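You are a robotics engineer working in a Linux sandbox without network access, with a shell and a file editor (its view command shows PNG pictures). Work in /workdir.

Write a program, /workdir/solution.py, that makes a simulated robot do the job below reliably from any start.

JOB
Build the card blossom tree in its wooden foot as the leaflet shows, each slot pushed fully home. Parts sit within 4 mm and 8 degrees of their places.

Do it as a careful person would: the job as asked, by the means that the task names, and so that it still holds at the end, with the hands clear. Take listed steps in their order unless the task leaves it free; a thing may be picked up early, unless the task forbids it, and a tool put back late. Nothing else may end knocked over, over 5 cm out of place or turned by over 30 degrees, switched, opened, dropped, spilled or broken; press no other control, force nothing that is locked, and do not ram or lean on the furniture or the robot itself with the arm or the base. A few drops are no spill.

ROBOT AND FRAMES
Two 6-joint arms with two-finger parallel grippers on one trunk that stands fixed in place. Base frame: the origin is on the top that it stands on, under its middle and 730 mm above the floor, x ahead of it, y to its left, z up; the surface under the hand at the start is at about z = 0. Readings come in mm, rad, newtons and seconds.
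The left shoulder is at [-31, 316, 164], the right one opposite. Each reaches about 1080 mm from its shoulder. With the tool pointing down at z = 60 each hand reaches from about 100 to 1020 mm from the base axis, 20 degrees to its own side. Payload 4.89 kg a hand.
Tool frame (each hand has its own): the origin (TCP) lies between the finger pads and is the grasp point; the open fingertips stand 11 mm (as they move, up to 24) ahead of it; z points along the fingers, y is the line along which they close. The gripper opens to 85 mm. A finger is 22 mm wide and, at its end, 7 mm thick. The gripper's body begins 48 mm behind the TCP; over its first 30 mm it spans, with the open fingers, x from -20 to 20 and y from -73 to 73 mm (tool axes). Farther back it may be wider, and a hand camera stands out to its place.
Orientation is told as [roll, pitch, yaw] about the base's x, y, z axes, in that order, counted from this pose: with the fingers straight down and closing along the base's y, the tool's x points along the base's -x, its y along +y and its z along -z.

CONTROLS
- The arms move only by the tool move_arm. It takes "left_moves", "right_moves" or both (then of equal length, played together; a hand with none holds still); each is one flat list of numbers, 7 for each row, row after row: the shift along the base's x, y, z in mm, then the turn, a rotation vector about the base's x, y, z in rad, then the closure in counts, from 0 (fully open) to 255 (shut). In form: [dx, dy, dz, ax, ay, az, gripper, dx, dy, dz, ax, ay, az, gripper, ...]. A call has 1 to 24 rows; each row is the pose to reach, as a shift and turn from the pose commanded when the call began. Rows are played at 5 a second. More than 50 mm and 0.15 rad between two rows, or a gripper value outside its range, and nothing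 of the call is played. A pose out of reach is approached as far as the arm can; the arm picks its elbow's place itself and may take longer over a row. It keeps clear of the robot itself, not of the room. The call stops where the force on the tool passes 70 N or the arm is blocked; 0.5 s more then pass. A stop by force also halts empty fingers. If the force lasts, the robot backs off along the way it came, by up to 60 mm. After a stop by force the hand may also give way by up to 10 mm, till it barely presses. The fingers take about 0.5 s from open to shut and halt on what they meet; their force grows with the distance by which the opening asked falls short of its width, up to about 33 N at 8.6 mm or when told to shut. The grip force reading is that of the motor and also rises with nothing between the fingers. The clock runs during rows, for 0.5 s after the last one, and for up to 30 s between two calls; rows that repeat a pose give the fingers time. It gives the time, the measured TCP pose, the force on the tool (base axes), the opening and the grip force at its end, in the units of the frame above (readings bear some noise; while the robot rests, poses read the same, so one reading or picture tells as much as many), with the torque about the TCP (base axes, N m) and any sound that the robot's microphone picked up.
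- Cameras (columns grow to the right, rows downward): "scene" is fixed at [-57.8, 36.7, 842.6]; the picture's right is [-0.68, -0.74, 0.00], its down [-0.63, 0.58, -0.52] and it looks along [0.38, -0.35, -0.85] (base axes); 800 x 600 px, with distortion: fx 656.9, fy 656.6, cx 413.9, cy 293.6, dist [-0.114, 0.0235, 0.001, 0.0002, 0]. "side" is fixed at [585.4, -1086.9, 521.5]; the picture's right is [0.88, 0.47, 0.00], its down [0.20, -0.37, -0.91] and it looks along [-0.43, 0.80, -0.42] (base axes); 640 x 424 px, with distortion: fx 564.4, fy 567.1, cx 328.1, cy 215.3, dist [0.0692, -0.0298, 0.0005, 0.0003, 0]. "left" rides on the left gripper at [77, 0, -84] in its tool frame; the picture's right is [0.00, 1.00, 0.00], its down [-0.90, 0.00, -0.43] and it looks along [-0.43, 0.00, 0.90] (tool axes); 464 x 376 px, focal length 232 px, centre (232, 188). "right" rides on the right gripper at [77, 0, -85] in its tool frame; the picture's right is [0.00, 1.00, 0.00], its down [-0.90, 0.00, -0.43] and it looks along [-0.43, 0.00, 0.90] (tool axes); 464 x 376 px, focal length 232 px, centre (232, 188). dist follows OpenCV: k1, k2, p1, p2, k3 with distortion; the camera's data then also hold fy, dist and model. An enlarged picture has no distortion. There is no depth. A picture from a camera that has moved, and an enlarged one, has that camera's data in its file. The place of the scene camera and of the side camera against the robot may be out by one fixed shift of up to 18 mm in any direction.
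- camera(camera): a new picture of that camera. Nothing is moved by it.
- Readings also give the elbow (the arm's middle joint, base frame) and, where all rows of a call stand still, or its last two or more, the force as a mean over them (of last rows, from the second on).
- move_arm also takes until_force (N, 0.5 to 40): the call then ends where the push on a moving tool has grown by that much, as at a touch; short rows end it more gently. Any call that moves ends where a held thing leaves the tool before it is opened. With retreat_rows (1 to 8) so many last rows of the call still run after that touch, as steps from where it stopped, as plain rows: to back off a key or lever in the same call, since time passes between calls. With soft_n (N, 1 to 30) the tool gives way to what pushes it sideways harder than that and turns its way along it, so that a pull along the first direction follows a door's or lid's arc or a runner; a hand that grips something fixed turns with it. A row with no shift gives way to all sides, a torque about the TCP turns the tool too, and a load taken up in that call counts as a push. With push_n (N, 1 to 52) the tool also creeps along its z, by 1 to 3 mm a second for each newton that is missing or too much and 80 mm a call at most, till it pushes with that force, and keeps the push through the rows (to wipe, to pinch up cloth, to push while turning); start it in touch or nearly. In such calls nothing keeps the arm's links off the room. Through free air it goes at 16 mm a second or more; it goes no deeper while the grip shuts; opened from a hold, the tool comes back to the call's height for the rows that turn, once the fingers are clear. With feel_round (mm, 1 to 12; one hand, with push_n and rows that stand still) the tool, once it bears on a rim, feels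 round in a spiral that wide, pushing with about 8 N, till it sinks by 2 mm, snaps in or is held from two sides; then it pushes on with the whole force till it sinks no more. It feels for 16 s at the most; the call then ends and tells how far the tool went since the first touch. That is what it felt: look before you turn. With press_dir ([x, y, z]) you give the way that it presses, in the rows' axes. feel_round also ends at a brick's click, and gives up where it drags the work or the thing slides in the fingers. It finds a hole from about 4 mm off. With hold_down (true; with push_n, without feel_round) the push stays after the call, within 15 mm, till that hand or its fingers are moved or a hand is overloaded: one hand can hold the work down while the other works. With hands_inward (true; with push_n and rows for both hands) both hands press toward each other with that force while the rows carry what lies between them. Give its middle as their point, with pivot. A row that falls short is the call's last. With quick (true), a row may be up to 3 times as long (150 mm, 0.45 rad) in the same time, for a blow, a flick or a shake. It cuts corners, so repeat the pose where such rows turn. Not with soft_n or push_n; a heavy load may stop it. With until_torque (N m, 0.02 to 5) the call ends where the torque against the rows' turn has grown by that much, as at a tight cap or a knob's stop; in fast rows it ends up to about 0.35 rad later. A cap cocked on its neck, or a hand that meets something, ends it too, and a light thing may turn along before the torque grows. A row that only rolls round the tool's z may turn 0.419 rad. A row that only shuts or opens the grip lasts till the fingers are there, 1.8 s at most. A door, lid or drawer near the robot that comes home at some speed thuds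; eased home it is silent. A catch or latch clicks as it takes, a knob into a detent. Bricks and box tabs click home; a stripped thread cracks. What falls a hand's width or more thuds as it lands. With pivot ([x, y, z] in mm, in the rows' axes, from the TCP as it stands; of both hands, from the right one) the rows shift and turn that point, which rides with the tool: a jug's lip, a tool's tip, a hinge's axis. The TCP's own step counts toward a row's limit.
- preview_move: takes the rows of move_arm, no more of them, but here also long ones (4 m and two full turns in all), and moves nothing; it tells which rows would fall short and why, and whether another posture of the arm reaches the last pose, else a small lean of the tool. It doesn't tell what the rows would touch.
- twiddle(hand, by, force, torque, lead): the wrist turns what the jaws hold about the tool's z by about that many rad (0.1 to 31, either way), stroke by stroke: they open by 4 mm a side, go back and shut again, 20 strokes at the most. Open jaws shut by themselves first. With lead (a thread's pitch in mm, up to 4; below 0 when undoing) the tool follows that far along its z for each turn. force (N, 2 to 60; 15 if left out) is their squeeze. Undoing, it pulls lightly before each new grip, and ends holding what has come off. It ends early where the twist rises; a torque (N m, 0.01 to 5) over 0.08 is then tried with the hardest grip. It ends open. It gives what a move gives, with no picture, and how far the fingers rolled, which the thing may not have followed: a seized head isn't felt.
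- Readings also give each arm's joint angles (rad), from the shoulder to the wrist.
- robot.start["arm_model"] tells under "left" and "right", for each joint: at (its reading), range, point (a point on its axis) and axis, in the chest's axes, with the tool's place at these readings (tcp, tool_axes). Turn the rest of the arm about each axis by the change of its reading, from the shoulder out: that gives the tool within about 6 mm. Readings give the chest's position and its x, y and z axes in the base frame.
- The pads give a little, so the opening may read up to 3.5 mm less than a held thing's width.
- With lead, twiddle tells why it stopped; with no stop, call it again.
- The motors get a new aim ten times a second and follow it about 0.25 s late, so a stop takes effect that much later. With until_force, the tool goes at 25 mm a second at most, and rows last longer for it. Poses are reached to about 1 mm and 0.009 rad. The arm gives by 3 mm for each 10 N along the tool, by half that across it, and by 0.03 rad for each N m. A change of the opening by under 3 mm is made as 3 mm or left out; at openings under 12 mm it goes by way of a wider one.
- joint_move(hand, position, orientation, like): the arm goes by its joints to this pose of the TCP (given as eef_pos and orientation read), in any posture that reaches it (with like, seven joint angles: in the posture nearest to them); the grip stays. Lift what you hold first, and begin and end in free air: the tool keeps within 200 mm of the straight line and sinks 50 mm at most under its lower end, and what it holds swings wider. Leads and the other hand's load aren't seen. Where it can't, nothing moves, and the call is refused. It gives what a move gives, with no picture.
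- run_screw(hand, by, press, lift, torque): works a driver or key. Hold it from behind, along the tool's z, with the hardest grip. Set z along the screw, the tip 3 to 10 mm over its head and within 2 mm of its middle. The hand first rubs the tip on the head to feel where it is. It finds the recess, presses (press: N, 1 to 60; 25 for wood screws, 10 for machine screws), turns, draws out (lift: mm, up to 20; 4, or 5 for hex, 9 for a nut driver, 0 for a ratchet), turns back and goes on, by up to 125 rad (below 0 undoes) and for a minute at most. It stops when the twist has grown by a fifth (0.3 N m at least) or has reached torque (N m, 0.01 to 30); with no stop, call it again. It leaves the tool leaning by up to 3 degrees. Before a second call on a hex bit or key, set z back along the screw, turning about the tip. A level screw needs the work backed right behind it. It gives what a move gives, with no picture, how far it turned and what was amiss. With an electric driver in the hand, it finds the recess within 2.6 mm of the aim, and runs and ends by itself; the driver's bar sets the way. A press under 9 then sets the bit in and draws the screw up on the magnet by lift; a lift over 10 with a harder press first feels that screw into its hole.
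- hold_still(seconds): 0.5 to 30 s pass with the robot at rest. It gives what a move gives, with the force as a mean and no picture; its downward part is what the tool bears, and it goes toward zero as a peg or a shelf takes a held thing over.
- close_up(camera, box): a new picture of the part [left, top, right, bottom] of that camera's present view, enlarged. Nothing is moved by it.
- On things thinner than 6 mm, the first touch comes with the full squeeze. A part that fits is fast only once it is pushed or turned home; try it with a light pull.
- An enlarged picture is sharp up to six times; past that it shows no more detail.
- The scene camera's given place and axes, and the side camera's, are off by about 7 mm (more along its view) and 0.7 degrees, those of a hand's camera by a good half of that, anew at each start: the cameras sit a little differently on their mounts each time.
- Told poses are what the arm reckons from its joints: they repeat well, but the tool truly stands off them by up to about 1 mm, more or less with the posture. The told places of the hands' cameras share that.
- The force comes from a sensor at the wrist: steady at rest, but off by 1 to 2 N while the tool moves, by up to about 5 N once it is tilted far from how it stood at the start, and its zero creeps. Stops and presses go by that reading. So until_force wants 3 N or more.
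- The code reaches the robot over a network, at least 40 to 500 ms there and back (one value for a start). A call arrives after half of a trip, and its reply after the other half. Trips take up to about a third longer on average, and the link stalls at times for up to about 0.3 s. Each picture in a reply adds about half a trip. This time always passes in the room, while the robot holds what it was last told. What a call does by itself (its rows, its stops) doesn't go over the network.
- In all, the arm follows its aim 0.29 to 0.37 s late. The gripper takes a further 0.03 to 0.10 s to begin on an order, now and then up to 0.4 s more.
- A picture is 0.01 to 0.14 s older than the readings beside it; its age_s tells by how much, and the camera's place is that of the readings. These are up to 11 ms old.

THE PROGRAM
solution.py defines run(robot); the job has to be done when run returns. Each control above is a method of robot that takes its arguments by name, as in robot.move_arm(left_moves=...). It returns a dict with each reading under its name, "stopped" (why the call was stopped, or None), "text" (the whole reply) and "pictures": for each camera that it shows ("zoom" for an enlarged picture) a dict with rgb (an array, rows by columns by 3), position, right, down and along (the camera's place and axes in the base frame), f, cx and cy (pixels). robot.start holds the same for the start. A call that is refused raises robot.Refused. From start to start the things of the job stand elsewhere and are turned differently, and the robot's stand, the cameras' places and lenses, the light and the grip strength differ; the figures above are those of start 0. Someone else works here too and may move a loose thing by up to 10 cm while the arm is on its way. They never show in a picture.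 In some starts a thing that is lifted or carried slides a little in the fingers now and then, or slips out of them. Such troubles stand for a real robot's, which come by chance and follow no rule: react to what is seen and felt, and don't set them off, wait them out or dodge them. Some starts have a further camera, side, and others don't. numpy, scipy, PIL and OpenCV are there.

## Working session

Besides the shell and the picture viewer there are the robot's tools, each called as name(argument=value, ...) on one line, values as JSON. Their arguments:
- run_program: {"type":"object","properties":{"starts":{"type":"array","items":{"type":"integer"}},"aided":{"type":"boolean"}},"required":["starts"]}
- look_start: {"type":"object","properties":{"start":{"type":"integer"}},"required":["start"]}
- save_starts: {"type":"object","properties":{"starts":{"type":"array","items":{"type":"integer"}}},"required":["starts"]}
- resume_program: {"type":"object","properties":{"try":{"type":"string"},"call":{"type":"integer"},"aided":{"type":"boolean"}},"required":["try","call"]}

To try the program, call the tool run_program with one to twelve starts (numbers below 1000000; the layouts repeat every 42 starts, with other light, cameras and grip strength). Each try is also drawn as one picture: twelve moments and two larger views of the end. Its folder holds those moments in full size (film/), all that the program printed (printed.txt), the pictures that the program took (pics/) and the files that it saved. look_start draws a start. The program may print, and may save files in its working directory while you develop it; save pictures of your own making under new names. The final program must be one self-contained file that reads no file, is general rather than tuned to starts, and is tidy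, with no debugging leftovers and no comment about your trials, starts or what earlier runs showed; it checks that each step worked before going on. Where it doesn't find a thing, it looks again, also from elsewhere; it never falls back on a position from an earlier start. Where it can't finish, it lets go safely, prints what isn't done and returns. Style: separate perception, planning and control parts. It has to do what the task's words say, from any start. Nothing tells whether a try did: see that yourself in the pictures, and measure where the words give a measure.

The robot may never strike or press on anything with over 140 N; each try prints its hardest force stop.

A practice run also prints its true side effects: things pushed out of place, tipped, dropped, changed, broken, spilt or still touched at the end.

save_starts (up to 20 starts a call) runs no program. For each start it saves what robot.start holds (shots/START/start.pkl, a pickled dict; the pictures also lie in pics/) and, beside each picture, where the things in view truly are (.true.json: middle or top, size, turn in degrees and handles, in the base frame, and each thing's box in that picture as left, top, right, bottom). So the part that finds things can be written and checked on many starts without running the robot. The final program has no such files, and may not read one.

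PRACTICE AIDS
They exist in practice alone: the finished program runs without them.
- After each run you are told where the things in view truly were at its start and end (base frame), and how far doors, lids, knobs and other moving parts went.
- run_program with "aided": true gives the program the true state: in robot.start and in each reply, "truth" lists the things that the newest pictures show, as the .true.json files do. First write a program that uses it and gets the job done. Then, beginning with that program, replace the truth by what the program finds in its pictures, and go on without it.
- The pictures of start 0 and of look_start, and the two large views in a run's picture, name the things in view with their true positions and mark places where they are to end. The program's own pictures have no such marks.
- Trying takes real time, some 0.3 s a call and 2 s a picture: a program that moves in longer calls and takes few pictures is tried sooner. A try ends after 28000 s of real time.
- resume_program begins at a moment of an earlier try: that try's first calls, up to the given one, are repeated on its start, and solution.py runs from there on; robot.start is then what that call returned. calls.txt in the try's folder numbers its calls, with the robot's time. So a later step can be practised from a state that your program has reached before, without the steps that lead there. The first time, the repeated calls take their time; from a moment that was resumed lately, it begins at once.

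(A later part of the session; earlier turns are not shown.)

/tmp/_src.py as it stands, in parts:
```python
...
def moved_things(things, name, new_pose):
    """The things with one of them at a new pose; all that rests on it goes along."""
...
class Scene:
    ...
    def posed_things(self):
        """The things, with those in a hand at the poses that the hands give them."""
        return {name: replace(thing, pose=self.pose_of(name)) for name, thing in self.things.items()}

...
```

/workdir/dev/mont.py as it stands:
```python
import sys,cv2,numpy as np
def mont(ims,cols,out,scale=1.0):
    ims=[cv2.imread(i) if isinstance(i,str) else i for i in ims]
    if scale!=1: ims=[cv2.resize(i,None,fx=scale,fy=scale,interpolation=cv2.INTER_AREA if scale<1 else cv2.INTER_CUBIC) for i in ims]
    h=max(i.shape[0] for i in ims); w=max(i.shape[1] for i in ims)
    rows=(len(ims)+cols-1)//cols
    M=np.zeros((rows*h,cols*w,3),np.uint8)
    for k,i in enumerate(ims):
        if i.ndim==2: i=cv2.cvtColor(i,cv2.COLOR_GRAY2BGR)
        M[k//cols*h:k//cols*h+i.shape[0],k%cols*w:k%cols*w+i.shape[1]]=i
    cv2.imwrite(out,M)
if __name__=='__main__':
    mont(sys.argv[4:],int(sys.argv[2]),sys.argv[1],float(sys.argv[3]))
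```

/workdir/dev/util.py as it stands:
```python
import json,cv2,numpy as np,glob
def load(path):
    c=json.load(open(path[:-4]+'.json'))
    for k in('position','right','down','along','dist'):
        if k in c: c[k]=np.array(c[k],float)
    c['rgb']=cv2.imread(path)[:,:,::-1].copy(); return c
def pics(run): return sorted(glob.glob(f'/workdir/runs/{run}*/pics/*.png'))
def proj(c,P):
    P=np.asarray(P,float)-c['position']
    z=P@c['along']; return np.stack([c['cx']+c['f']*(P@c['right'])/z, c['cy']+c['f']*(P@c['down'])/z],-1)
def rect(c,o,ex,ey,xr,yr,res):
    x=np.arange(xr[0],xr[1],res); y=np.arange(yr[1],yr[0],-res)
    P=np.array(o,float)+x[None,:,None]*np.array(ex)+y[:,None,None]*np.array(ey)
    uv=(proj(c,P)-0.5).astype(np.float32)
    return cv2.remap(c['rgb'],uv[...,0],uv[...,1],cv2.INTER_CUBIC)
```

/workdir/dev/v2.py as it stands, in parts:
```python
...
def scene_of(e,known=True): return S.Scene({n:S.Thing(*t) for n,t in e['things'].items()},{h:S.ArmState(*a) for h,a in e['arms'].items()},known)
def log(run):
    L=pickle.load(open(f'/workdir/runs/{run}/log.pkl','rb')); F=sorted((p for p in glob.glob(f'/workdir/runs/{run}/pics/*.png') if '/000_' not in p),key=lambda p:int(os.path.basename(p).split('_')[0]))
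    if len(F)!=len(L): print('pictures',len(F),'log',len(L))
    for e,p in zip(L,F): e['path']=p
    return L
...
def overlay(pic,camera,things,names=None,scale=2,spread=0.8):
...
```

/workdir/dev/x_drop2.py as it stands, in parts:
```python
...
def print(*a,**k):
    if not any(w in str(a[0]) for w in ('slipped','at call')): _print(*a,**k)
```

run_program(starts=[1,3,9,11,21,29,30,32])

```text
start 1: the program ran to its end; ended at 1051 s after 520 calls; force stops 0; side effects: none; picture: runs/040_start1/film.png
truly, at the start (base frame, mm): tree foot middle [304.0, -311.0, 16.0], turned 22.0 degrees; short trunk card middle [201.0, -545.0, 93.0], turned -87.0 degrees; tall trunk card middle [271.0, -540.0, 113.0], turned -87.0 degrees; blossom disc middle [241.0, -84.0, 35.0], turned -100.0 degrees; blossom disc middle [279.0, -91.0, 35.0], turned -100.0 degrees; blossom disc middle [316.0, -98.0, 35.0], turned -100.0 degrees; blossom disc middle [353.0, -105.0, 35.0], turned -100.0 degrees; blossom disc middle [391.0, -112.0, 35.0], turned -100.0 degrees; blossom disc middle [178.0, 36.0, 35.0], turned -77.0 degrees; blossom disc middle [215.0, 44.0, 35.0], turned -77.0 degrees; blossom disc middle [252.0, 53.0, 35.0], turned -77.0 degrees; blossom disc middle [289.0, 61.0, 35.0], turned -77.0 degrees; leaflet middle [548.0, -108.0, 133.0], turned -89.0 degrees; middle post middle [375.0, 142.0, 72.0], turned 90.0 degrees; blossom rack middle [316.0, -98.0, 12.0], turned -100.0 degrees; trunk stand middle [235.0, -542.0, 15.0], turned -87.0 degrees
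truly, at the end (base frame, mm): tree foot middle [304.0, -311.0, 16.0], turned 22.0 degrees; short trunk card middle [304.0, -312.0, 95.0], turned -68.0 degrees; tall trunk card middle [304.0, -311.0, 115.0], turned -158.0 degrees; blossom disc middle [240.0, -84.0, 35.0], turned -100.0 degrees; blossom disc middle [278.0, -91.0, 35.0], turned -100.0 degrees; blossom disc middle [316.0, -98.0, 35.0], turned -100.0 degrees; blossom disc middle [344.0, -409.0, 137.0], turned 22.0 degrees; blossom disc middle [390.0, -111.0, 35.0], turned -100.0 degrees; blossom disc middle [177.0, 35.0, 35.0], turned -77.0 degrees; blossom disc middle [207.0, -352.0, 137.0], turned 112.0 degrees; blossom disc middle [264.0, -215.0, 137.0], turned 22.0 degrees; blossom disc middle [288.0, 61.0, 35.0], turned -77.0 degrees
  drop disc 2 of rack5 [ 357. -106.  120.] call 184
Setback: the hand missed disc 2 of rack5.
  fallen 0 [ 353. -105.   35.] [ 335. -102.   40.] 38
  pinch 49.6
  drop disc 3 of rack4 [255.  54. 122.] call 292
Setback: the hand missed disc 3 of rack4.
  fallen 0 [251.  51.  35.] [255.  53.  50.] 90
  held disc 3 of rack4 [ 0.3 -0.  -0.9 -0.  -8.9  0. ]
Setback: disc 3 of rack4 did not go into its slot.
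Setback: disc 3 of rack4 had to be set down for a new grip.
  drop disc 2 of rack4 [218.  45. 108.] call 426
Setback: the hand missed disc 2 of rack4.
  fallen 0 [214.  43.  35.] [217.  45.  49.] 90
  held disc 2 of rack4 [ 3.1  0.   1.2 -0.  -6.8 -0. ]
Setback: disc 2 of rack4 did not go into its slot.
Stopping: enough.
Not done: disc 2 of rack5 short; disc 3 of rack4 short; disc 2 of rack4 tall.
l-0.3/0.7 r0.2/0.7 r-1.5/0.7 l14.7* l-0.8/0.7 l11.1* l-1.1
min score 0.46 calls 520 real 1738 clock 1050.7

start 3: the program ran to its end; ended at 1117 s after 569 calls; force stops 0; side effects: none; picture: runs/040_start3/film.png
truly, at the start (base frame, mm): tree foot middle [278.0, -303.0, 16.0], turned 61.0 degrees; short trunk card middle [292.0, -526.0, 93.0], turned -101.0 degrees; tall trunk card middle [361.0, -539.0, 113.0], turned -101.0 degrees; blossom disc middle [199.0, -136.0, 35.0], turned -66.0 degrees; blossom disc middle [234.0, -121.0, 35.0], turned -66.0 degrees; blossom disc middle [269.0, -105.0, 35.0], turned -66.0 degrees; blossom disc middle [303.0, -90.0, 35.0], turned -66.0 degrees; blossom disc middle [338.0, -74.0, 35.0], turned -66.0 degrees; blossom disc middle [321.0, 42.0, 35.0], turned -92.0 degrees; blossom disc middle [359.0, 41.0, 35.0], turned -92.0 degrees; blossom disc middle [397.0, 39.0, 35.0], turned -92.0 degrees; blossom disc middle [435.0, 38.0, 35.0], turned -92.0 degrees; leaflet middle [568.0, -250.0, 133.0], turned -100.0 degrees; trunk stand middle [325.0, -532.0, 15.0], turned -101.0 degrees; blossom rack middle [378.0, 40.0, 12.0], turned -92.0 degrees; middle post middle [375.0, 143.0, 72.0], turned 90.0 degrees
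truly, at the end (base frame, mm): tree foot middle [278.0, -303.0, 16.0], turned 61.0 degrees; short trunk card middle [278.0, -304.0, 95.0], turned 61.0 degrees; tall trunk card middle [278.0, -303.0, 115.0], turned -29.0 degrees; blossom disc middle [328.0, -212.0, 137.0], turned 151.0 degrees; blossom disc middle [234.0, -121.0, 35.0], turned -66.0 degrees; blossom disc middle [269.0, -105.0, 35.0], turned -66.0 degrees; blossom disc middle [279.0, 50.0, 1.0], turned 84.0 degrees; blossom disc middle [338.0, -74.0, 35.0], turned -66.0 degrees; blossom disc middle [322.0, 42.0, 35.0], turned -92.0 degrees; blossom disc middle [448.0, -282.0, 25.0], turned 141.0 degrees; blossom disc middle [416.0, -228.0, 1.0], turned -62.0 degrees; blossom disc middle [436.0, 38.0, 35.0], turned -92.0 degrees
  held short [-2.2 -0.  -9.3 -0.1  1.1 -0.1]
Setback: short did not go into its slot.
  drop disc 3 of rack4 [365.  42. 112.] call 203
Setback: the hand missed disc 3 of rack4.
  fallen 0 [362.  41.  35.] [366.  42.  50.] 90
Setback: disc 3 of rack4 does not sit well.
Setback: the hand missed disc 3 of rack4.
  fallen 0 [ 329. -212.  137.] [ 314. -253.   18.] 75
  drop disc 2 of rack4 [403.  39. 146.] call 329
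Setback: the hand missed disc 2 of rack4.
  fallen 0 [400.  39.  35.] [404.  40.  50.] 89
Setback: disc 2 of rack4 does not sit well.
Setback: the hand missed disc 2 of rack4.
  fallen 0 [ 329. -212.  137.] [ 310. -248.   24.] 79
  drop disc 4 of rack5 [301. -92. 136.] call 454
Setback: the hand missed disc 4 of rack5.
  fallen 0 [304. -89.  35.] [322. -84.  39.] 38
  pinch 49.6
Setback: the left arm was stopped: stopped in row 14 (left hand): the held thing left the tool; the commanded pose is now the measured one.
  pinch 0.0
Setback: the hand missed disc 4 of rack5.
  fallen 0 [321. -83.  70.] [341. -72.  37.] 90
Stopping: enough.
Not done: disc 3 of rack4 None; disc 2 of rack4 None; disc 4 of rack5 None.
r10.4** r0.9/0.7 r0.2/0.7 l6.1* [4 views ['disc 3 of rack4']] l2.1* [4 views ['disc 2 of rack4']] l-0.8
min score 0.36 calls 569 real 1745 clock 1116.6

start 9: the program ran to its end; ended at 1149 s after 544 calls; force stops 0; side effects: none; picture: runs/040_start9/film.png
truly, at the start (base frame, mm): tree foot middle [332.0, -148.0, 16.0], turned -17.0 degrees; short trunk card middle [307.0, -472.0, 93.0], turned -87.0 degrees; tall trunk card middle [377.0, -469.0, 113.0], turned -87.0 degrees; blossom disc middle [115.0, 28.0, 35.0], turned -91.0 degrees; blossom disc middle [153.0, 27.0, 35.0], turned -91.0 degrees; blossom disc middle [191.0, 27.0, 35.0], turned -91.0 degrees; blossom disc middle [229.0, 26.0, 35.0], turned -91.0 degrees; blossom disc middle [267.0, 25.0, 35.0], turned -91.0 degrees; blossom disc middle [283.0, 163.0, 35.0], turned -97.0 degrees; blossom disc middle [321.0, 159.0, 35.0], turned -97.0 degrees; blossom disc middle [358.0, 154.0, 35.0], turned -97.0 degrees; blossom disc middle [396.0, 150.0, 35.0], turned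 -97.0 degrees; middle post middle [375.0, 243.0, 72.0], turned 90.0 degrees; leaflet middle [564.0, -24.0, 133.0], turned -94.0 degrees; blossom rack middle [340.0, 157.0, 12.0], turned -97.0 degrees; brass collar middle [370.0, 313.0, 8.0], turned 90.0 degrees
truly, at the end (base frame, mm): tree foot middle [332.0, -148.0, 16.0], turned -17.0 degrees; short trunk card middle [333.0, -148.0, 95.0], turned 73.0 degrees; tall trunk card middle [332.0, -148.0, 115.0], turned 163.0 degrees; blossom disc middle [115.0, 28.0, 35.0], turned -91.0 degrees; blossom disc middle [153.0, 27.0, 35.0], turned -91.0 degrees; blossom disc middle [191.0, 27.0, 35.0], turned -91.0 degrees; blossom disc middle [303.0, -248.0, 137.0], turned 164.0 degrees; blossom disc middle [267.0, 25.0, 35.0], turned -91.0 degrees; blossom disc middle [281.0, 163.0, 35.0], turned -96.0 degrees; blossom disc middle [301.0, 158.0, 38.0], turned -97.0 degrees; blossom disc middle [363.0, -47.0, 137.0], turned -17.0 degrees; blossom disc middle [395.0, 150.0, 35.0], turned -96.0 degrees
  drop disc 2 of rack4 [325. 159. 122.] call 185
Setback: the hand missed disc 2 of rack4.
  fallen 0 [322. 159.  35.] [306. 164.  45.] 38
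  sweep l [ 13. -32.   0.] lean 20 call 210
  fallen 0 [319. 131.  26.] [303. 161.  40.] 38
  sweep l [ 13. -32.   0.] lean 0 call 228
  fallen 0 [317. 128.  26.] [303. 160.  39.] 38
  sweep l [ 13. -32.   0.] lean 0 call 249
  fallen 0 [316. 128.  26.] [303. 160.  40.] 37
  sweep l [ 13. -32.   0.] lean 0 call 270
  fallen 0 [316. 127.  26.] [302. 159.  39.] 38
  sweep l [ 19. -29.   0.] lean 0 call 291
  fallen 0 [322. 130.  26.] [302. 160.  40.] 38
  sweep l [ 13. -32.   0.] lean 0 call 312
  fallen 0 [316. 127.  26.] [302. 159.  40.] 38
  drop disc 3 of rack4 [363. 154.  88.] call 351
Setback: the hand missed disc 3 of rack4.
  fallen 0 [359. 155.  35.] [361. 154.  48.] 90
  held disc 3 of rack4 [ 0.1  0.1  3.4  0.  -4.6  0. ]
Setback: disc 3 of rack4 did not go into its slot.
  drop disc 4 of rack5 [225.  26. 130.] call 450
Setback: the hand missed disc 4 of rack5.
  fallen 0 [229.  26.  35.] [225.  26.  49.] 90
  held disc 4 of rack5 [ -1.4   0.2   5.1   0.1 -13.9   0. ]
Setback: disc 4 of rack5 did not go into its slot.
Stopping: enough.
Not done: disc 2 of rack4 None; disc 3 of rack4 short; disc 4 of rack5 short.
l-0.1/0.7 r0.0/0.7 l9.2* l-0.7/0.7 l8.6* l0.7
min score 0.43 calls 544 real 2032 clock 1149.4

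start 11: the program ran to its end; ended at 917 s after 482 calls; force stops 0; side effects: none; picture: runs/040_start11/film.png
truly, at the start (base frame, mm): tree foot middle [315.0, -150.0, 16.0], turned -93.0 degrees; short trunk card middle [380.0, -431.0, 93.0], turned -99.0 degrees; tall trunk card middle [450.0, -441.0, 113.0], turned -99.0 degrees; blossom disc middle [212.0, -2.0, 35.0], turned -91.0 degrees; blossom disc middle [250.0, -3.0, 35.0], turned -91.0 degrees; blossom disc middle [288.0, -4.0, 35.0], turned -91.0 degrees; blossom disc middle [326.0, -5.0, 35.0], turned -91.0 degrees; blossom disc middle [364.0, -5.0, 35.0], turned -91.0 degrees; blossom disc middle [293.0, 137.0, 35.0], turned -84.0 degrees; blossom disc middle [331.0, 141.0, 35.0], turned -84.0 degrees; blossom disc middle [369.0, 144.0, 35.0], turned -84.0 degrees; blossom disc middle [407.0, 148.0, 35.0], turned -84.0 degrees; leaflet middle [584.0, -52.0, 133.0], turned -96.0 degrees; trunk stand middle [413.0, -436.0, 15.0], turned -99.0 degrees; middle post middle [375.0, 243.0, 72.0], turned 90.0 degrees; leaflet middle [574.0, 483.0, 133.0], turned -90.0 degrees
truly, at the end (base frame, mm): tree foot middle [315.0, -150.0, 16.0], turned -93.0 degrees; short trunk card middle [315.0, -150.0, 95.0], turned 87.0 degrees; tall trunk card middle [314.0, -150.0, 115.0], turned 177.0 degrees; blossom disc middle [308.0, -255.0, 137.0], turned -4.0 degrees; blossom disc middle [252.0, -3.0, 35.0], turned -91.0 degrees; blossom disc middle [289.0, -4.0, 35.0], turned -91.0 degrees; blossom disc middle [327.0, -5.0, 35.0], turned -91.0 degrees; blossom disc middle [365.0, -5.0, 35.0], turned -91.0 degrees; blossom disc middle [295.0, 137.0, 35.0], turned -85.0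 degrees; blossom disc middle [321.0, -45.0, 137.0], turned 177.0 degrees; blossom disc middle [391.0, 146.0, 43.0], turned -45.0 degrees; blossom disc middle [409.0, 148.0, 35.0], turned -85.0 degrees
  drop disc 2 of rack4 [366. 145. 118.] call 213
Setback: the hand missed disc 2 of rack4.
  fallen 0 [370. 145.  35.] [367. 145.  49.] 89
Setback: the hand missed disc 2 of rack4.
  fallen 0 [369. 147.  48.] [335. 144.  43.] 82
  topple l [57.  3. -0.] call 279
  fallen 0 [364. 145.  26.] [392. 146.  44.] 46
  drop disc 3 of rack4 [329. 140.  84.] call 310
Setback: the hand missed disc 3 of rack4.
  fallen 0 [333. 141.  35.] [331. 139.  50.] 90
  drop disc 5 of rack5 [210.  -2.  96.] call 383
Setback: the hand missed disc 5 of rack5.
  fallen 0 [215.  -3.  35.] [233.  -2.  39.] 38
  pinch 49.8
Stopping: enough.
Not done: disc 2 of rack4 None; disc 3 of rack4 short; disc 5 of rack5 short.
r6.1* [4 views []] r-0.1/0.7 l-3.1/0.7 l-0.6
min score 0.36 calls 482 real 1581 clock 917.3

start 21: the program ran to its end; ended at 1061 s after 477 calls; force stops 0; side effects: none; picture: runs/040_start21/film.png
truly, at the start (base frame, mm): tree foot middle [218.0, -59.0, 16.0], turned 174.0 degrees; short trunk card middle [367.0, -232.0, 93.0], turned -77.0 degrees; tall trunk card middle [435.0, -215.0, 113.0], turned -77.0 degrees; blossom disc middle [161.0, 81.0, 35.0], turned -91.0 degrees; blossom disc middle [199.0, 80.0, 35.0], turned -91.0 degrees; blossom disc middle [237.0, 80.0, 35.0], turned -91.0 degrees; blossom disc middle [275.0, 79.0, 35.0], turned -91.0 degrees; blossom disc middle [313.0, 78.0, 35.0], turned -91.0 degrees; blossom disc middle [186.0, 182.0, 35.0], turned -54.0 degrees; blossom disc middle [217.0, 204.0, 35.0], turned -54.0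 degrees; blossom disc middle [248.0, 226.0, 35.0], turned -54.0 degrees; blossom disc middle [279.0, 248.0, 35.0], turned -54.0 degrees; leaflet middle [617.0, -49.0, 133.0], turned -89.0 degrees; middle post middle [375.0, 343.0, 72.0], turned 90.0 degrees; leaflet middle [574.0, 583.0, 133.0], turned -90.0 degrees; trunk stand middle [399.0, -224.0, 15.0], turned -77.0 degrees
truly, at the end (base frame, mm): tree foot middle [218.0, -59.0, 16.0], turned 174.0 degrees; short trunk card middle [217.0, -59.0, 95.0], turned -7.0 degrees; tall trunk card middle [217.0, -59.0, 115.0], turned 84.0 degrees; blossom disc middle [161.0, 81.0, 35.0], turned -91.0 degrees; blossom disc middle [199.0, 80.0, 35.0], turned -91.0 degrees; blossom disc middle [237.0, 80.0, 35.0], turned -91.0 degrees; blossom disc middle [275.0, 79.0, 35.0], turned -91.0 degrees; blossom disc middle [313.0, 78.0, 35.0], turned -91.0 degrees; blossom disc middle [185.0, 181.0, 35.0], turned -55.0 degrees; blossom disc middle [270.0, -477.0, 25.0], turned -120.0 degrees; blossom disc middle [321.0, -71.0, 137.0], turned 83.0 degrees; blossom disc middle [278.0, 247.0, 35.0], turned -55.0 degrees; trunk stand middle [398.0, -224.0, 15.0], turned -76.0 degrees
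  held tall [-2.7 -0.1 -0.2  0.  -0.1  0. ]
Setback: tall did not go into its slot.
  drop disc 3 of rack4 [244. 222. 132.] call 206
Setback: the hand missed disc 3 of rack4.
  fallen 0 [246. 223.  35.] [243. 221.  49.] 90
Setback: the left arm fell short of its aim.
  held disc 3 of rack4 [  0.5  -0.1   4.5  -0.  -25.9   0. ]
Setback: disc 3 of rack4 did not go into its slot.
Setback: disc 3 of rack4 had to be set down for a new grip.
  held disc 3 of rack4 [ 0.5 -0.   4.7 -0.1 -0.4 -0. ]
Setback: disc 3 of rack4 did not go into its slot.
  drop disc 2 of rack4 [212. 201. 144.] call 371
Setback: the hand missed disc 2 of rack4.
  fallen 0 [215. 202.  35.] [213. 203.  53.] 88
  held disc 2 of rack4 [-0.6 -0.2  1.5 -0.1  8.9 -0.1]
Setback: disc 2 of rack4 did not go into its slot.
Setback: disc 2 of rack4 had to be set down for a new grip.
Setback: no free path for the left arm.
Setback: no free path for the left arm.
Setback: no free path for the left arm.
Setback: no free path for the left arm.
Setback: no free path for the left arm.
Setback: no free path for the left arm.
Setback: no free path for the left arm.
Setback: no free path for the left arm.
Setback: no free path for the left arm.
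Setback: no free path for the left arm.
Setback: no free path for the left arm.
Setback: no free path for the left arm.
Setback: no free path for the left arm.
Setback: no free path for the left arm.
Setback: no free path back for the left arm.
Setback: no free path back for the left arm.
Setback: no free path back for the left arm.
Setback: no free path back for the left arm.
Setback: no free path back for the left arm.
Setback: no free path back for the left arm.
Setback: no free path back for the left arm.
Setback: no free path back for the left arm.
Setback: no free path back for the left arm.
Setback: no free path back for the left arm.
Setback: no free path back for the left arm.
Stopping: there were too many setbacks.
Not done: disc 3 of rack4 short; disc 2 of rack4 None.
r0.2/0.7 l64.9* l-0.2/0.7 l8.6* l-4.1 l0.1/0.7 l11.5*
min score 0.43 calls 477 real 1869 clock 1061.0

start 29: the program ran to its end; ended at 1530 s after 726 calls; force stops 0; side effects: none; picture: runs/040_start29/film.png
truly, at the start (base frame, mm): tree foot middle [308.0, -274.0, 16.0], turned 8.0 degrees; short trunk card middle [277.0, -517.0, 93.0], turned -102.0 degrees; tall trunk card middle [346.0, -532.0, 113.0], turned -102.0 degrees; blossom disc middle [124.0, -105.0, 35.0], turned -102.0 degrees; blossom disc middle [161.0, -113.0, 35.0], turned -102.0 degrees; blossom disc middle [198.0, -120.0, 35.0], turned -102.0 degrees; blossom disc middle [236.0, -128.0, 35.0], turned -102.0 degrees; blossom disc middle [273.0, -135.0, 35.0], turned -102.0 degrees; blossom disc middle [172.0, 24.0, 35.0], turned -80.0 degrees; blossom disc middle [210.0, 31.0, 35.0], turned -80.0 degrees; blossom disc middle [247.0, 37.0, 35.0], turned -80.0 degrees; blossom disc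 middle [285.0, 44.0, 35.0], turned -80.0 degrees; middle post middle [375.0, 142.0, 72.0], turned 90.0 degrees; trunk stand middle [310.0, -524.0, 15.0], turned -102.0 degrees; blossom rack middle [229.0, 34.0, 12.0], turned -80.0 degrees; caddy knob middle [265.0, 133.0, 19.0], turned 90.0 degrees
truly, at the end (base frame, mm): tree foot middle [308.0, -274.0, 16.0], turned 8.0 degrees; short trunk card middle [308.0, -274.0, 95.0], turned 98.0 degrees; tall trunk card middle [309.0, -274.0, 115.0], turned -172.0 degrees; blossom disc middle [205.0, -288.0, 137.0], turned 98.0 degrees; blossom disc middle [163.0, -113.0, 35.0], turned -102.0 degrees; blossom disc middle [199.0, -120.0, 35.0], turned -102.0 degrees; blossom disc middle [236.0, -128.0, 35.0], turned -102.0 degrees; blossom disc middle [273.0, -135.0, 35.0], turned -102.0 degrees; blossom disc middle [172.0, 24.0, 35.0], turned -80.0 degrees; blossom disc middle [324.0, -377.0, 137.0], turned -172.0 degrees; blossom disc middle [293.0, -170.0, 137.0], turned -172.0 degrees; blossom disc middle [284.0, 43.0, 35.0], turned -80.0 degrees
  drop disc 3 of rack4 [243.  37. 144.] call 171
Setback: the hand missed disc 3 of rack4.
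  fallen 0 [246.  37.  35.] [243.  37.  49.] 90
  drop disc 2 of rack4 [214.  32. 118.] call 245
Setback: the hand missed disc 2 of rack4.
  fallen 0 [209.  31.  35.] [213.  33.  50.] 90
Setback: disc 2 of rack4 does not sit well.
Setback: the hand missed disc 2 of rack4.
  fallen 2 [ 172. -374.    1.] [ 173. -373.    2.] 0
  sweep l [29. 19.  0.] lean 34 call 384
  fallen 0 [ 202. -353.    2.] [ 198. -357.    2.] 0
  sweep l [-29.  19.   0.] lean 34 call 407
  fallen 0 [ 169. -337.    2.] [ 171. -339.    2.] 0
  sweep l [-23.  55.   0.] lean 34 call 426
  fallen 0 [ 148. -284.    2.] [ 151. -290.    2.] 0
  sweep l [13. 32.  0.] lean 20 call 447
  fallen 0 [ 165. -258.    2.] [ 163. -263.    2.] 0
  sweep l [25. 25.  0.] lean 20 call 474
  fallen 0 [ 188. -238.    2.] [ 182. -243.    2.] 0
  pinch 50.1
  drop disc 5 of rack5 [ 122. -104.  107.] call 596
Setback: the hand missed disc 5 of rack5.
  fallen 0 [ 124. -105.   35.] [ 142. -108.   39.] 37
  pinch 50.1
Stopping: enough.
Not done: disc 3 of rack4 short; disc 2 of rack4 short; disc 5 of rack5 tall.
r0.2/0.7 r0.5/0.7 l0.4/0.7 l-3.1 [3 views ['disc 2 of rack4']] r0.2/0.7 [3 views []] l-0.9
min score 0.44 calls 726 real 2478 clock 1530.3

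start 30: the program ran to its end; ended at 1435 s after 573 calls; force stops 0; side effects: none; picture: runs/040_start30/film.png
truly, at the start (base frame, mm): tree foot middle [370.0, -86.0, 16.0], turned 74.0 degrees; short trunk card middle [152.0, -217.0, 93.0], turned -66.0 degrees; tall trunk card middle [217.0, -189.0, 113.0], turned -66.0 degrees; blossom disc middle [248.0, 124.0, 35.0], turned -94.0 degrees; blossom disc middle [286.0, 122.0, 35.0], turned -94.0 degrees; blossom disc middle [324.0, 119.0, 35.0], turned -94.0 degrees; blossom disc middle [362.0, 117.0, 35.0], turned -94.0 degrees; blossom disc middle [400.0, 114.0, 35.0], turned -94.0 degrees; blossom disc middle [290.0, 257.0, 35.0], turned -99.0 degrees; blossom disc middle [327.0, 250.0, 35.0], turned -99.0 degrees; blossom disc middle [365.0, 244.0, 35.0], turned -99.0 degrees; blossom disc middle [402.0, 238.0, 35.0], turned -99.0 degrees; leaflet middle [558.0, -96.0, 133.0], turned -90.0 degrees; leaflet middle [573.0, 583.0, 133.0], turned -90.0 degrees; middle post middle [375.0, 343.0, 72.0], turned 90.0 degrees; disc roll middle [375.0, 493.0, 24.0], turned 90.0 degrees
truly, at the end (base frame, mm): tree foot middle [370.0, -86.0, 16.0], turned 74.0 degrees; short trunk card middle [370.0, -87.0, 95.0], turned 74.0 degrees; tall trunk card middle [370.0, -86.0, 115.0], turned 164.0 degrees; blossom disc middle [400.0, 14.0, 137.0], turned -16.0 degrees; blossom disc middle [286.0, 123.0, 35.0], turned -93.0 degrees; blossom disc middle [324.0, 120.0, 35.0], turned -93.0 degrees; blossom disc middle [341.0, -187.0, 137.0], turned -16.0 degrees; blossom disc middle [400.0, 115.0, 35.0], turned -93.0 degrees; blossom disc middle [291.0, 256.0, 35.0], turned -99.0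 degrees; blossom disc middle [346.0, 246.0, 38.0], turned -98.0 degrees; blossom disc middle [367.0, 244.0, 35.0], turned -99.0 degrees; blossom disc middle [403.0, 238.0, 35.0], turned -99.0 degrees
  drop disc 3 of rack4 [326. 251.  82.] call 186
Setback: the hand missed disc 3 of rack4.
  fallen 0 [329. 250.  35.] [348. 249.  43.] 37
  sweep l [-25. -25.   0.] lean 20 call 211
  fallen 0 [323. 224.  26.] [347. 247.  39.] 38
  sweep l [-25. -25.   0.] lean 0 call 229
  fallen 0 [322. 222.  26.] [347. 247.  39.] 37
  sweep l [-25. -25.   0.] lean 0 call 248
  fallen 0 [322. 222.  26.] [347. 247.  40.] 37
  sweep l [-25. -25.   0.] lean 0 call 267
  fallen 0 [322. 222.  26.] [347. 246.  39.] 36
  sweep l [-25. -25.   0.] lean 0 call 286
  fallen 0 [322. 222.  26.] [347. 246.  40.] 37
  sweep l [-25. -25.   0.] lean 0 call 305
  fallen 0 [322. 221.  26.] [346. 246.  40.] 37
Setback: the hand missed disc 2 of rack4.
Setback: the hand missed disc 2 of rack4.
Setback: the hand missed disc 2 of rack4.
  drop disc 5 of rack5 [245. 124.  86.] call 382
Setback: the hand missed disc 5 of rack5.
  fallen 0 [249. 124.  35.] [267. 124.  39.] 38
  pinch 49.6
  drop disc 2 of rack5 [359. 116. 131.] call 485
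Setback: the hand missed disc 2 of rack5.
  fallen 0 [363. 116.  35.] [374. 118.  26.] 0
  pinch 50.0
Stopping: enough.
Not done: disc 3 of rack4 None; disc 5 of rack5 short; disc 2 of rack5 short.
r0.2/0.7 r0.2/0.6 l-0.3/0.6 l-1.4
min score 0.54 calls 573 real 2329 clock 1434.4

start 32: the program ran to its end; ended at 1432 s after 629 calls; force stops 0; side effects: none; picture: runs/040_start32/film.png
truly, at the start (base frame, mm): tree foot middle [224.0, -254.0, 16.0], turned 62.0 degrees; short trunk card middle [399.0, -486.0, 93.0], turned -120.0 degrees; tall trunk card middle [459.0, -522.0, 113.0], turned -120.0 degrees; blossom disc middle [228.0, -65.0, 35.0], turned -101.0 degrees; blossom disc middle [265.0, -72.0, 35.0], turned -101.0 degrees; blossom disc middle [303.0, -79.0, 35.0], turned -101.0 degrees; blossom disc middle [340.0, -86.0, 35.0], turned -101.0 degrees; blossom disc middle [378.0, -93.0, 35.0], turned -101.0 degrees; blossom disc middle [272.0, 22.0, 35.0], turned -78.0 degrees; blossom disc middle [309.0, 30.0, 35.0], turned -78.0 degrees; blossom disc middle [346.0, 38.0, 35.0], turned -78.0 degrees; blossom disc middle [383.0, 46.0, 35.0], turned -78.0 degrees; leaflet middle [596.0, -163.0, 133.0], turned -96.0 degrees; trunk stand middle [427.0, -503.0, 15.0], turned -120.0 degrees; blossom rack middle [328.0, 34.0, 12.0], turned -78.0 degrees; blossom rack middle [303.0, -79.0, 12.0], turned -101.0 degrees
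truly, at the end (base frame, mm): tree foot middle [224.0, -254.0, 16.0], turned 62.0 degrees; short trunk card middle [224.0, -253.0, 95.0], turned 62.0 degrees; tall trunk card middle [224.0, -253.0, 115.0], turned -28.0 degrees; blossom disc middle [174.0, -345.0, 137.0], turned 152.0 degrees; blossom disc middle [265.0, -72.0, 35.0], turned -101.0 degrees; blossom disc middle [303.0, -79.0, 35.0], turned -101.0 degrees; blossom disc middle [340.0, -86.0, 35.0], turned -101.0 degrees; blossom disc middle [377.0, -93.0, 35.0], turned -101.0 degrees; blossom disc middle [272.0, 22.0, 35.0], turned -78.0 degrees; blossom disc middle [273.0, -161.0, 137.0], turned -28.0 degrees; blossom disc middle [364.0, 42.0, 38.0], turned -78.0 degrees; blossom disc middle [384.0, 46.0, 35.0], turned -78.0 degrees
  drop disc 3 of rack4 [342.  38. 108.] call 168
Setback: the hand missed disc 3 of rack4.
  fallen 0 [345.  39.  35.] [363.  43.  38.] 38
  sweep l [-13. -32.   0.] lean 20 call 195
  fallen 0 [350.  11.  26.] [363.  43.  38.] 38
  sweep l [-13. -32.   0.] lean 20 call 212
  fallen 0 [350.  11.  26.] [363.  43.  38.] 38
  sweep l [-13. -32.   0.] lean 20 call 229
  fallen 0 [350.  10.  26.] [363.  43.  38.] 38
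  sweep l [-13. -32.   0.] lean 20 call 246
  fallen 0 [350.  10.  26.] [363.  43.  38.] 38
  sweep l [-13. -32.   0.] lean 20 call 264
  fallen 0 [350.  10.  26.] [364.  43.  39.] 38
  sweep l [-13. -32.   0.] lean 20 call 281
  fallen 0 [351.  10.  26.] [367.  42.  37.] 25
  drop disc 2 of rack4 [305.  31.  98.] call 317
Setback: the hand missed disc 2 of rack4.
  fallen 0 [307.  31.  35.] [304.  30.  49.] 90
  held disc 2 of rack4 [-0.4  0.   2.9 -0.  -6.6  0. ]
Setback: disc 2 of rack4 did not go into its slot.
Setback: disc 2 of rack4 had to be set down for a new grip.
  held disc 2 of rack4 [  1.3  -0.    3.    0.  -19.1  -0. ]
Setback: disc 2 of rack4 did not go into its slot.
  drop disc 5 of rack5 [232. -66. 103.] call 465
Setback: the hand missed disc 5 of rack5.
  fallen 0 [228. -65.  35.] [231. -66.  49.] 90
  held disc 5 of rack5 [ -6.6  -0.    5.1  -0.  -22.7   0. ]
Setback: disc 5 of rack5 did not go into its slot.
Setback: disc 5 of rack5 had to be set down for a new grip.
Setback: the hand missed disc 5 of rack5.
  fallen 0 [ 270. -475.   19.] [ 269. -476.   24.] 90
  held disc 5 of rack5 [ -3.6   0.    3.8   0.  -16.    0. ]
Setback: disc 5 of rack5 did not go into its slot.
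Stopping: enough.
Not done: disc 3 of rack4 None; disc 2 of rack4 short; disc 5 of rack5 short.
r0.1/0.7 r-0.2/0.7 l10.6* l10.3* l-0.3/0.7 l7.2* l7.6* l-1.4
min score 0.45 calls 629 real 2408 clock 1432.0
```

```bash
cd /workdir/dev; cat py; sed -n 1,60p common.py 2>/dev/null | head -80; ls
```

```text
#!/bin/bash
# runs stdin python with v2 preloaded
cd /workdir/dev; export OMP_NUM_THREADS=1 OPENBLAS_NUM_THREADS=1
(echo "import sys; sys.path.insert(0,'/workdir/dev'); from v2 import *"; cat) > /tmp/_s$$.py; python /tmp/_s$$.py "$@"
import sys,pickle,glob,json,os,time
def load_src(pat='[1-9]*.py'):
    g={}
    src=''.join(open(f).read() for f in sorted(glob.glob('/workdir/dev/src/'+pat)))
    open('/tmp/_src.py','w').write(src)
    import importlib.util
    spec=importlib.util.spec_from_file_location('S','/tmp/_src.py'); m=importlib.util.module_from_spec(spec); sys.modules['S']=m; spec.loader.exec_module(m); return m
def truth(s):
    th={}
    for f in glob.glob(f'/workdir/shots/{s}/pics/*.true.json'):
        for t in json.load(open(f))['things']:
            th[(t['name'],tuple(t['centre']))]=t
    return list(th.values())
LAYOUTS=[s for s in range(42) if s!=36]
def true_scene(S,s):
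    np=S.np
    th=truth(s); d=pickle.load(open(f'/workdir/shots/{s}/start.pkl','rb'))
    g=lambda n:[t for t in th if t['name']==n]
    P=lambda t,dy=0:S.level_pose(t['centre'][0],t['centre'][1],np.radians(t['yaw']+dy))
    T={}
    T['foot']=S.Thing('foot',P(g('tree foot')[0]))
    a,b=g('short trunk card')[0],g('tall trunk card')[0]
    c=(np.array(a['centre'])+b['centre'])/2; st=S.level_pose(c[0],c[1],np.radians(a['yaw']))
    T['stand']=S.Thing('stand',st); T['short']=S.Thing('short',st@S.stand_seat(0),'stand'); T['tall']=S.Thing('tall',st@S.stand_seat(1),'stand')
    ds=g('blossom disc'); ds.sort(key=lambda t:0)
    groups=[]
    for t in ds:
        for gr in groups:
            if any(np.linalg.norm(np.array(t['centre'])-u['centre'])<45 for u in gr): gr.append(t);break
        else: groups.append([t])
    while len(groups)>2:
        for i,j in S.itertools.combinations(range(len(groups)),2):
            if any(np.linalg.norm(np.array(t['centre'])-u['centre'])<45 for u in groups[i] for t in groups[j]): groups[i]+=groups.pop(j);break
    for gr in groups:
        r='rack%d'%len(gr); c=np.mean([t['centre'] for t in gr],0); rp=S.level_pose(c[0],c[1],np.radians(gr[0]['yaw']))
        T[r]=S.Thing(r,rp)
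        for i in range(len(gr)): T[f'{r}.{i}']=S.Thing('disc',rp@S.rack_seat(r,i),r,{5:['pink','white','white','pink','yellow'],4:['white','pink','pink','white']}[len(gr)][i])
    L=[t for t in g('leaflet') if t['centre'][1]<200] or [{'centre':[560,-300],'yaw':-90}]
    T['leaflet']=S.Thing('leaflet',P(L[0],90))
    for n in S.ROOTS: T[n]=S.replace(T[n],seat=T[n].pose)
    for i,c in enumerate(S.CARDS): T[c]=S.replace(T[c],seat=S.stand_seat(i))
    for r in S.RACKS:
        for i in range(S.RACKS[r]): T[f'{r}.{i}']=S.replace(T[f'{r}.{i}'],seat=S.rack_seat(r,i))
    return S.Scene(T,{h:S.ArmState(np.delete(d['arm_model'][h]['at'],2)) for h in S.HANDS}),d
def log_scene(S,e):
    return S.Scene({n:S.Thing(*t) for n,t in e['things'].items()},{h:S.ArmState(*a) for h,a in e['arms'].items()})
build.sh
common.py
ed.py
feas.py
lib0.py
mk_falls.py
mock.py
mock_drop.py
mont.py
moves.py
outline.py
py
src
src_031
src_035
src_037
src_039
stub_aided.py
t_cal.py
t_cover.py
t_deep.py
t_fallen.py
t_find.py
t_fpose.py
t_head.py
t_hover.py
t_kin.py
t_leaf.py
t_look.py
t_map.py
t_mask.py
t_plan.py
t_seek.py
t_shape.py
t_surv.py
t_survey.py
t_views.py
t_why.py
topview.py
util.py
v2.py
vis.py
x_drop.py
x_drop2.py
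x_log.py
x_pinch.py
x_prev.py
x_prev_an.py
x_prev_an2.py
x_prev_an3.py
x_prev_an4.py
x_prev_an5.py
x_prev_an6.py
x_prev_chk.py
x_probe.py
x_probe2.py
x_settle.py
```

```bash
cd /workdir/dev; cat v2.py | head -70; ./py <<'E'
L=log('040_start32')
for e in L:
    if 300<e['n']<480: print(e['n'],e['hand'][0],e['by'][:4],e.get('root'),round(e.get('score',0),2))
E
```

```text
import sys; sys.path.insert(0,'/workdir/dev')
from common import *
from util import load
from mont import mont
import numpy as np,cv2
np.set_printoptions(precision=2,suppress=True,linewidth=200)
S=load_src('[1-7]*.py')
def scene_of(e,known=True): return S.Scene({n:S.Thing(*t) for n,t in e['things'].items()},{h:S.ArmState(*a) for h,a in e['arms'].items()},known)
def log(run):
    L=pickle.load(open(f'/workdir/runs/{run}/log.pkl','rb')); F=sorted((p for p in glob.glob(f'/workdir/runs/{run}/pics/*.png') if '/000_' not in p),key=lambda p:int(os.path.basename(p).split('_')[0]))
    if len(F)!=len(L): print('pictures',len(F),'log',len(L))
    for e,p in zip(L,F): e['path']=p
    return L
def moves(run): return pickle.load(open(f'/workdir/runs/{run}/moves.pkl','rb'))
def pic(run,e):
    p=e['path']; c=load(p); P=S.Picture(c,e['hand'],scene_of(e)); P.rgb=c['rgb']; P.path=p; return P
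def overlay(pic,camera,things,names=None,scale=2,spread=0.8):
    im=cv2.resize(pic.rgb[:,:,::-1],None,fx=scale,fy=scale,interpolation=cv2.INTER_CUBIC)
    for n in names or things:
        t=things[n]; m=pic.visible_edges(camera,things,n)
        if not m.any(): continue
        P=S.apply(t.pose,t.shape.edges.points[m]); T=t.shape.edges.tangents[m]@t.pose[:3,:3].T
        px,runs,d=pic.project(camera,P,T); nr=S.unit(runs[:,::-1]*(1,-1)); off,su=pic.edge_offsets(px,nr,np.full(len(px),spread))
        for p,s in zip(px,su):
            cv2.circle(im,tuple(np.round(((p+0.5)*scale-0.5)*16).astype(int).tolist()),int(8*scale),(0,255,0) if s>0.5 else (0,0,255),-1,cv2.LINE_AA,4)
    return im
def show_moves(run,a,b):
    for m in moves(run):
        if a<=m['n']<=b:
            h='left' if 'left_moves' in m['kw'] else 'right' if 'right_moves' in m['kw'] else None; r=m['r']
            if h: print(m['n'],h[0],'<'.join(x for x in m['by'] if x not in('play','follow'))[:38],m['kw'][h+'_moves'][0][:3],m['kw'][h+'_moves'][1],r[h+'_eef_pos'],r[h+'_contact_force'],r[h+'_width'],(r['stopped'] or '')[:30])
301 l ['picture_of', 'examine', 'end_stroke', 'sweep'] None 0
307 l ['glance', 'approach', 'take_hold', 'pick'] None 0
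310 l ['picture_of', 'look', 'look', 'approach'] rack4 0.58
326 l ['glance', 'approach', 'take_hold', 'pick'] None 0
329 l ['picture_of', 'look', 'look', 'approach'] rack4 0.55
340 l ['picture_of', 'examine', 'seek', 'reckon_with_miss'] None 0
344 l ['picture_of', 'examine', 'seek', 'reckon_with_miss'] None 0
350 l ['glance', 'approach', 'take_hold', 'pick'] None 0
353 l ['picture_of', 'look', 'look', 'approach'] disc 2 of rack4 0.48
354 l ['glance', 'look', 'approach', 'take_hold'] None 0
355 l ['picture_of', 'look', 'look', 'approach'] disc 2 of rack4 0.49
366 l ['glance', 'approach', 'place', 'perform'] None 0
369 l ['picture_of', 'look', 'look', 'approach'] foot 0.69
378 l ['picture_of', 'look', 'look', 'place'] foot 0.7
384 r ['picture_of', 'held_pose', 'measure_hold', 'place'] None 0
385 r ['picture_of', 'held_pose', 'measure_hold', 'place'] None 0
399 l ['glance', 'approach', 'take_hold', 'pick'] None 0
402 l ['picture_of', 'look', 'look', 'approach'] disc 2 of rack4 0.55
415 l ['glance', 'approach', 'place', 'perform'] None 0
418 l ['picture_of', 'look', 'look', 'approach'] foot 0.73
427 l ['picture_of', 'look', 'look', 'place'] foot 0.73
431 r ['picture_of', 'held_pose', 'measure_hold', 'place'] None 0
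432 r ['picture_of', 'held_pose', 'measure_hold', 'place'] None 0
440 l ['glance', 'approach', 'place', 'perform'] None 0
443 l ['picture_of', 'look', 'look', 'approach'] foot 0.7
451 l ['picture_of', 'look', 'look', 'place'] foot 0.7
455 l ['glance', 'approach', 'take_hold', 'pick'] None 0
458 l ['picture_of', 'look', 'look', 'approach'] rack5 0.69
476 l ['glance', 'approach', 'take_hold', 'pick'] None 0
479 l ['picture_of', 'look', 'look', 'approach'] rack5 0.61
```

```bash
cd /workdir/dev; ./py <<'E'
run='040_start32'; L=log(run); ims=[]; D={e['n']:e for e in L}; name='disc 2 of rack4'
found=scene_of(D[350]).things[name].pose
def spin(p): 
    return np.degrees(np.arctan2(p[2,0],p[2,2]))
print('examine',found[:3,3],spin(found))
for n in (353,355,402): print(n,D[n]['fit'][name][:3,3],spin(D[n]['fit'][name]), 'before',spin(scene_of(D[n]).things[name].pose))
for n in (340,344,355,385,402,432):
    e=D[n]; P=pic(run,e); sc=scene_of(e); th=sc.posed_things()
    if n<350: th=S.moved_things(th,name,found)
    if 'fit' in e: th=S.moved_things(th,name,e['fit'][name])
    ims.append(overlay(P,P.told@e['mount'],th,[name],scale=1.3))
mont(ims,3,'/tmp/a.png',1)
E
```

```text
examine [304.05  29.95  49.42] 0.38148593106141493
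353 [306.09  31.34  48.8 ] -9.628227273056906 before 0.38148593106141493
355 [306.5   29.47  48.31] -3.623136517898898 before 0.38148593106141493
402 [ 410.68 -250.16   22.79] -19.49388027152084 before 0.3930167917478822
```

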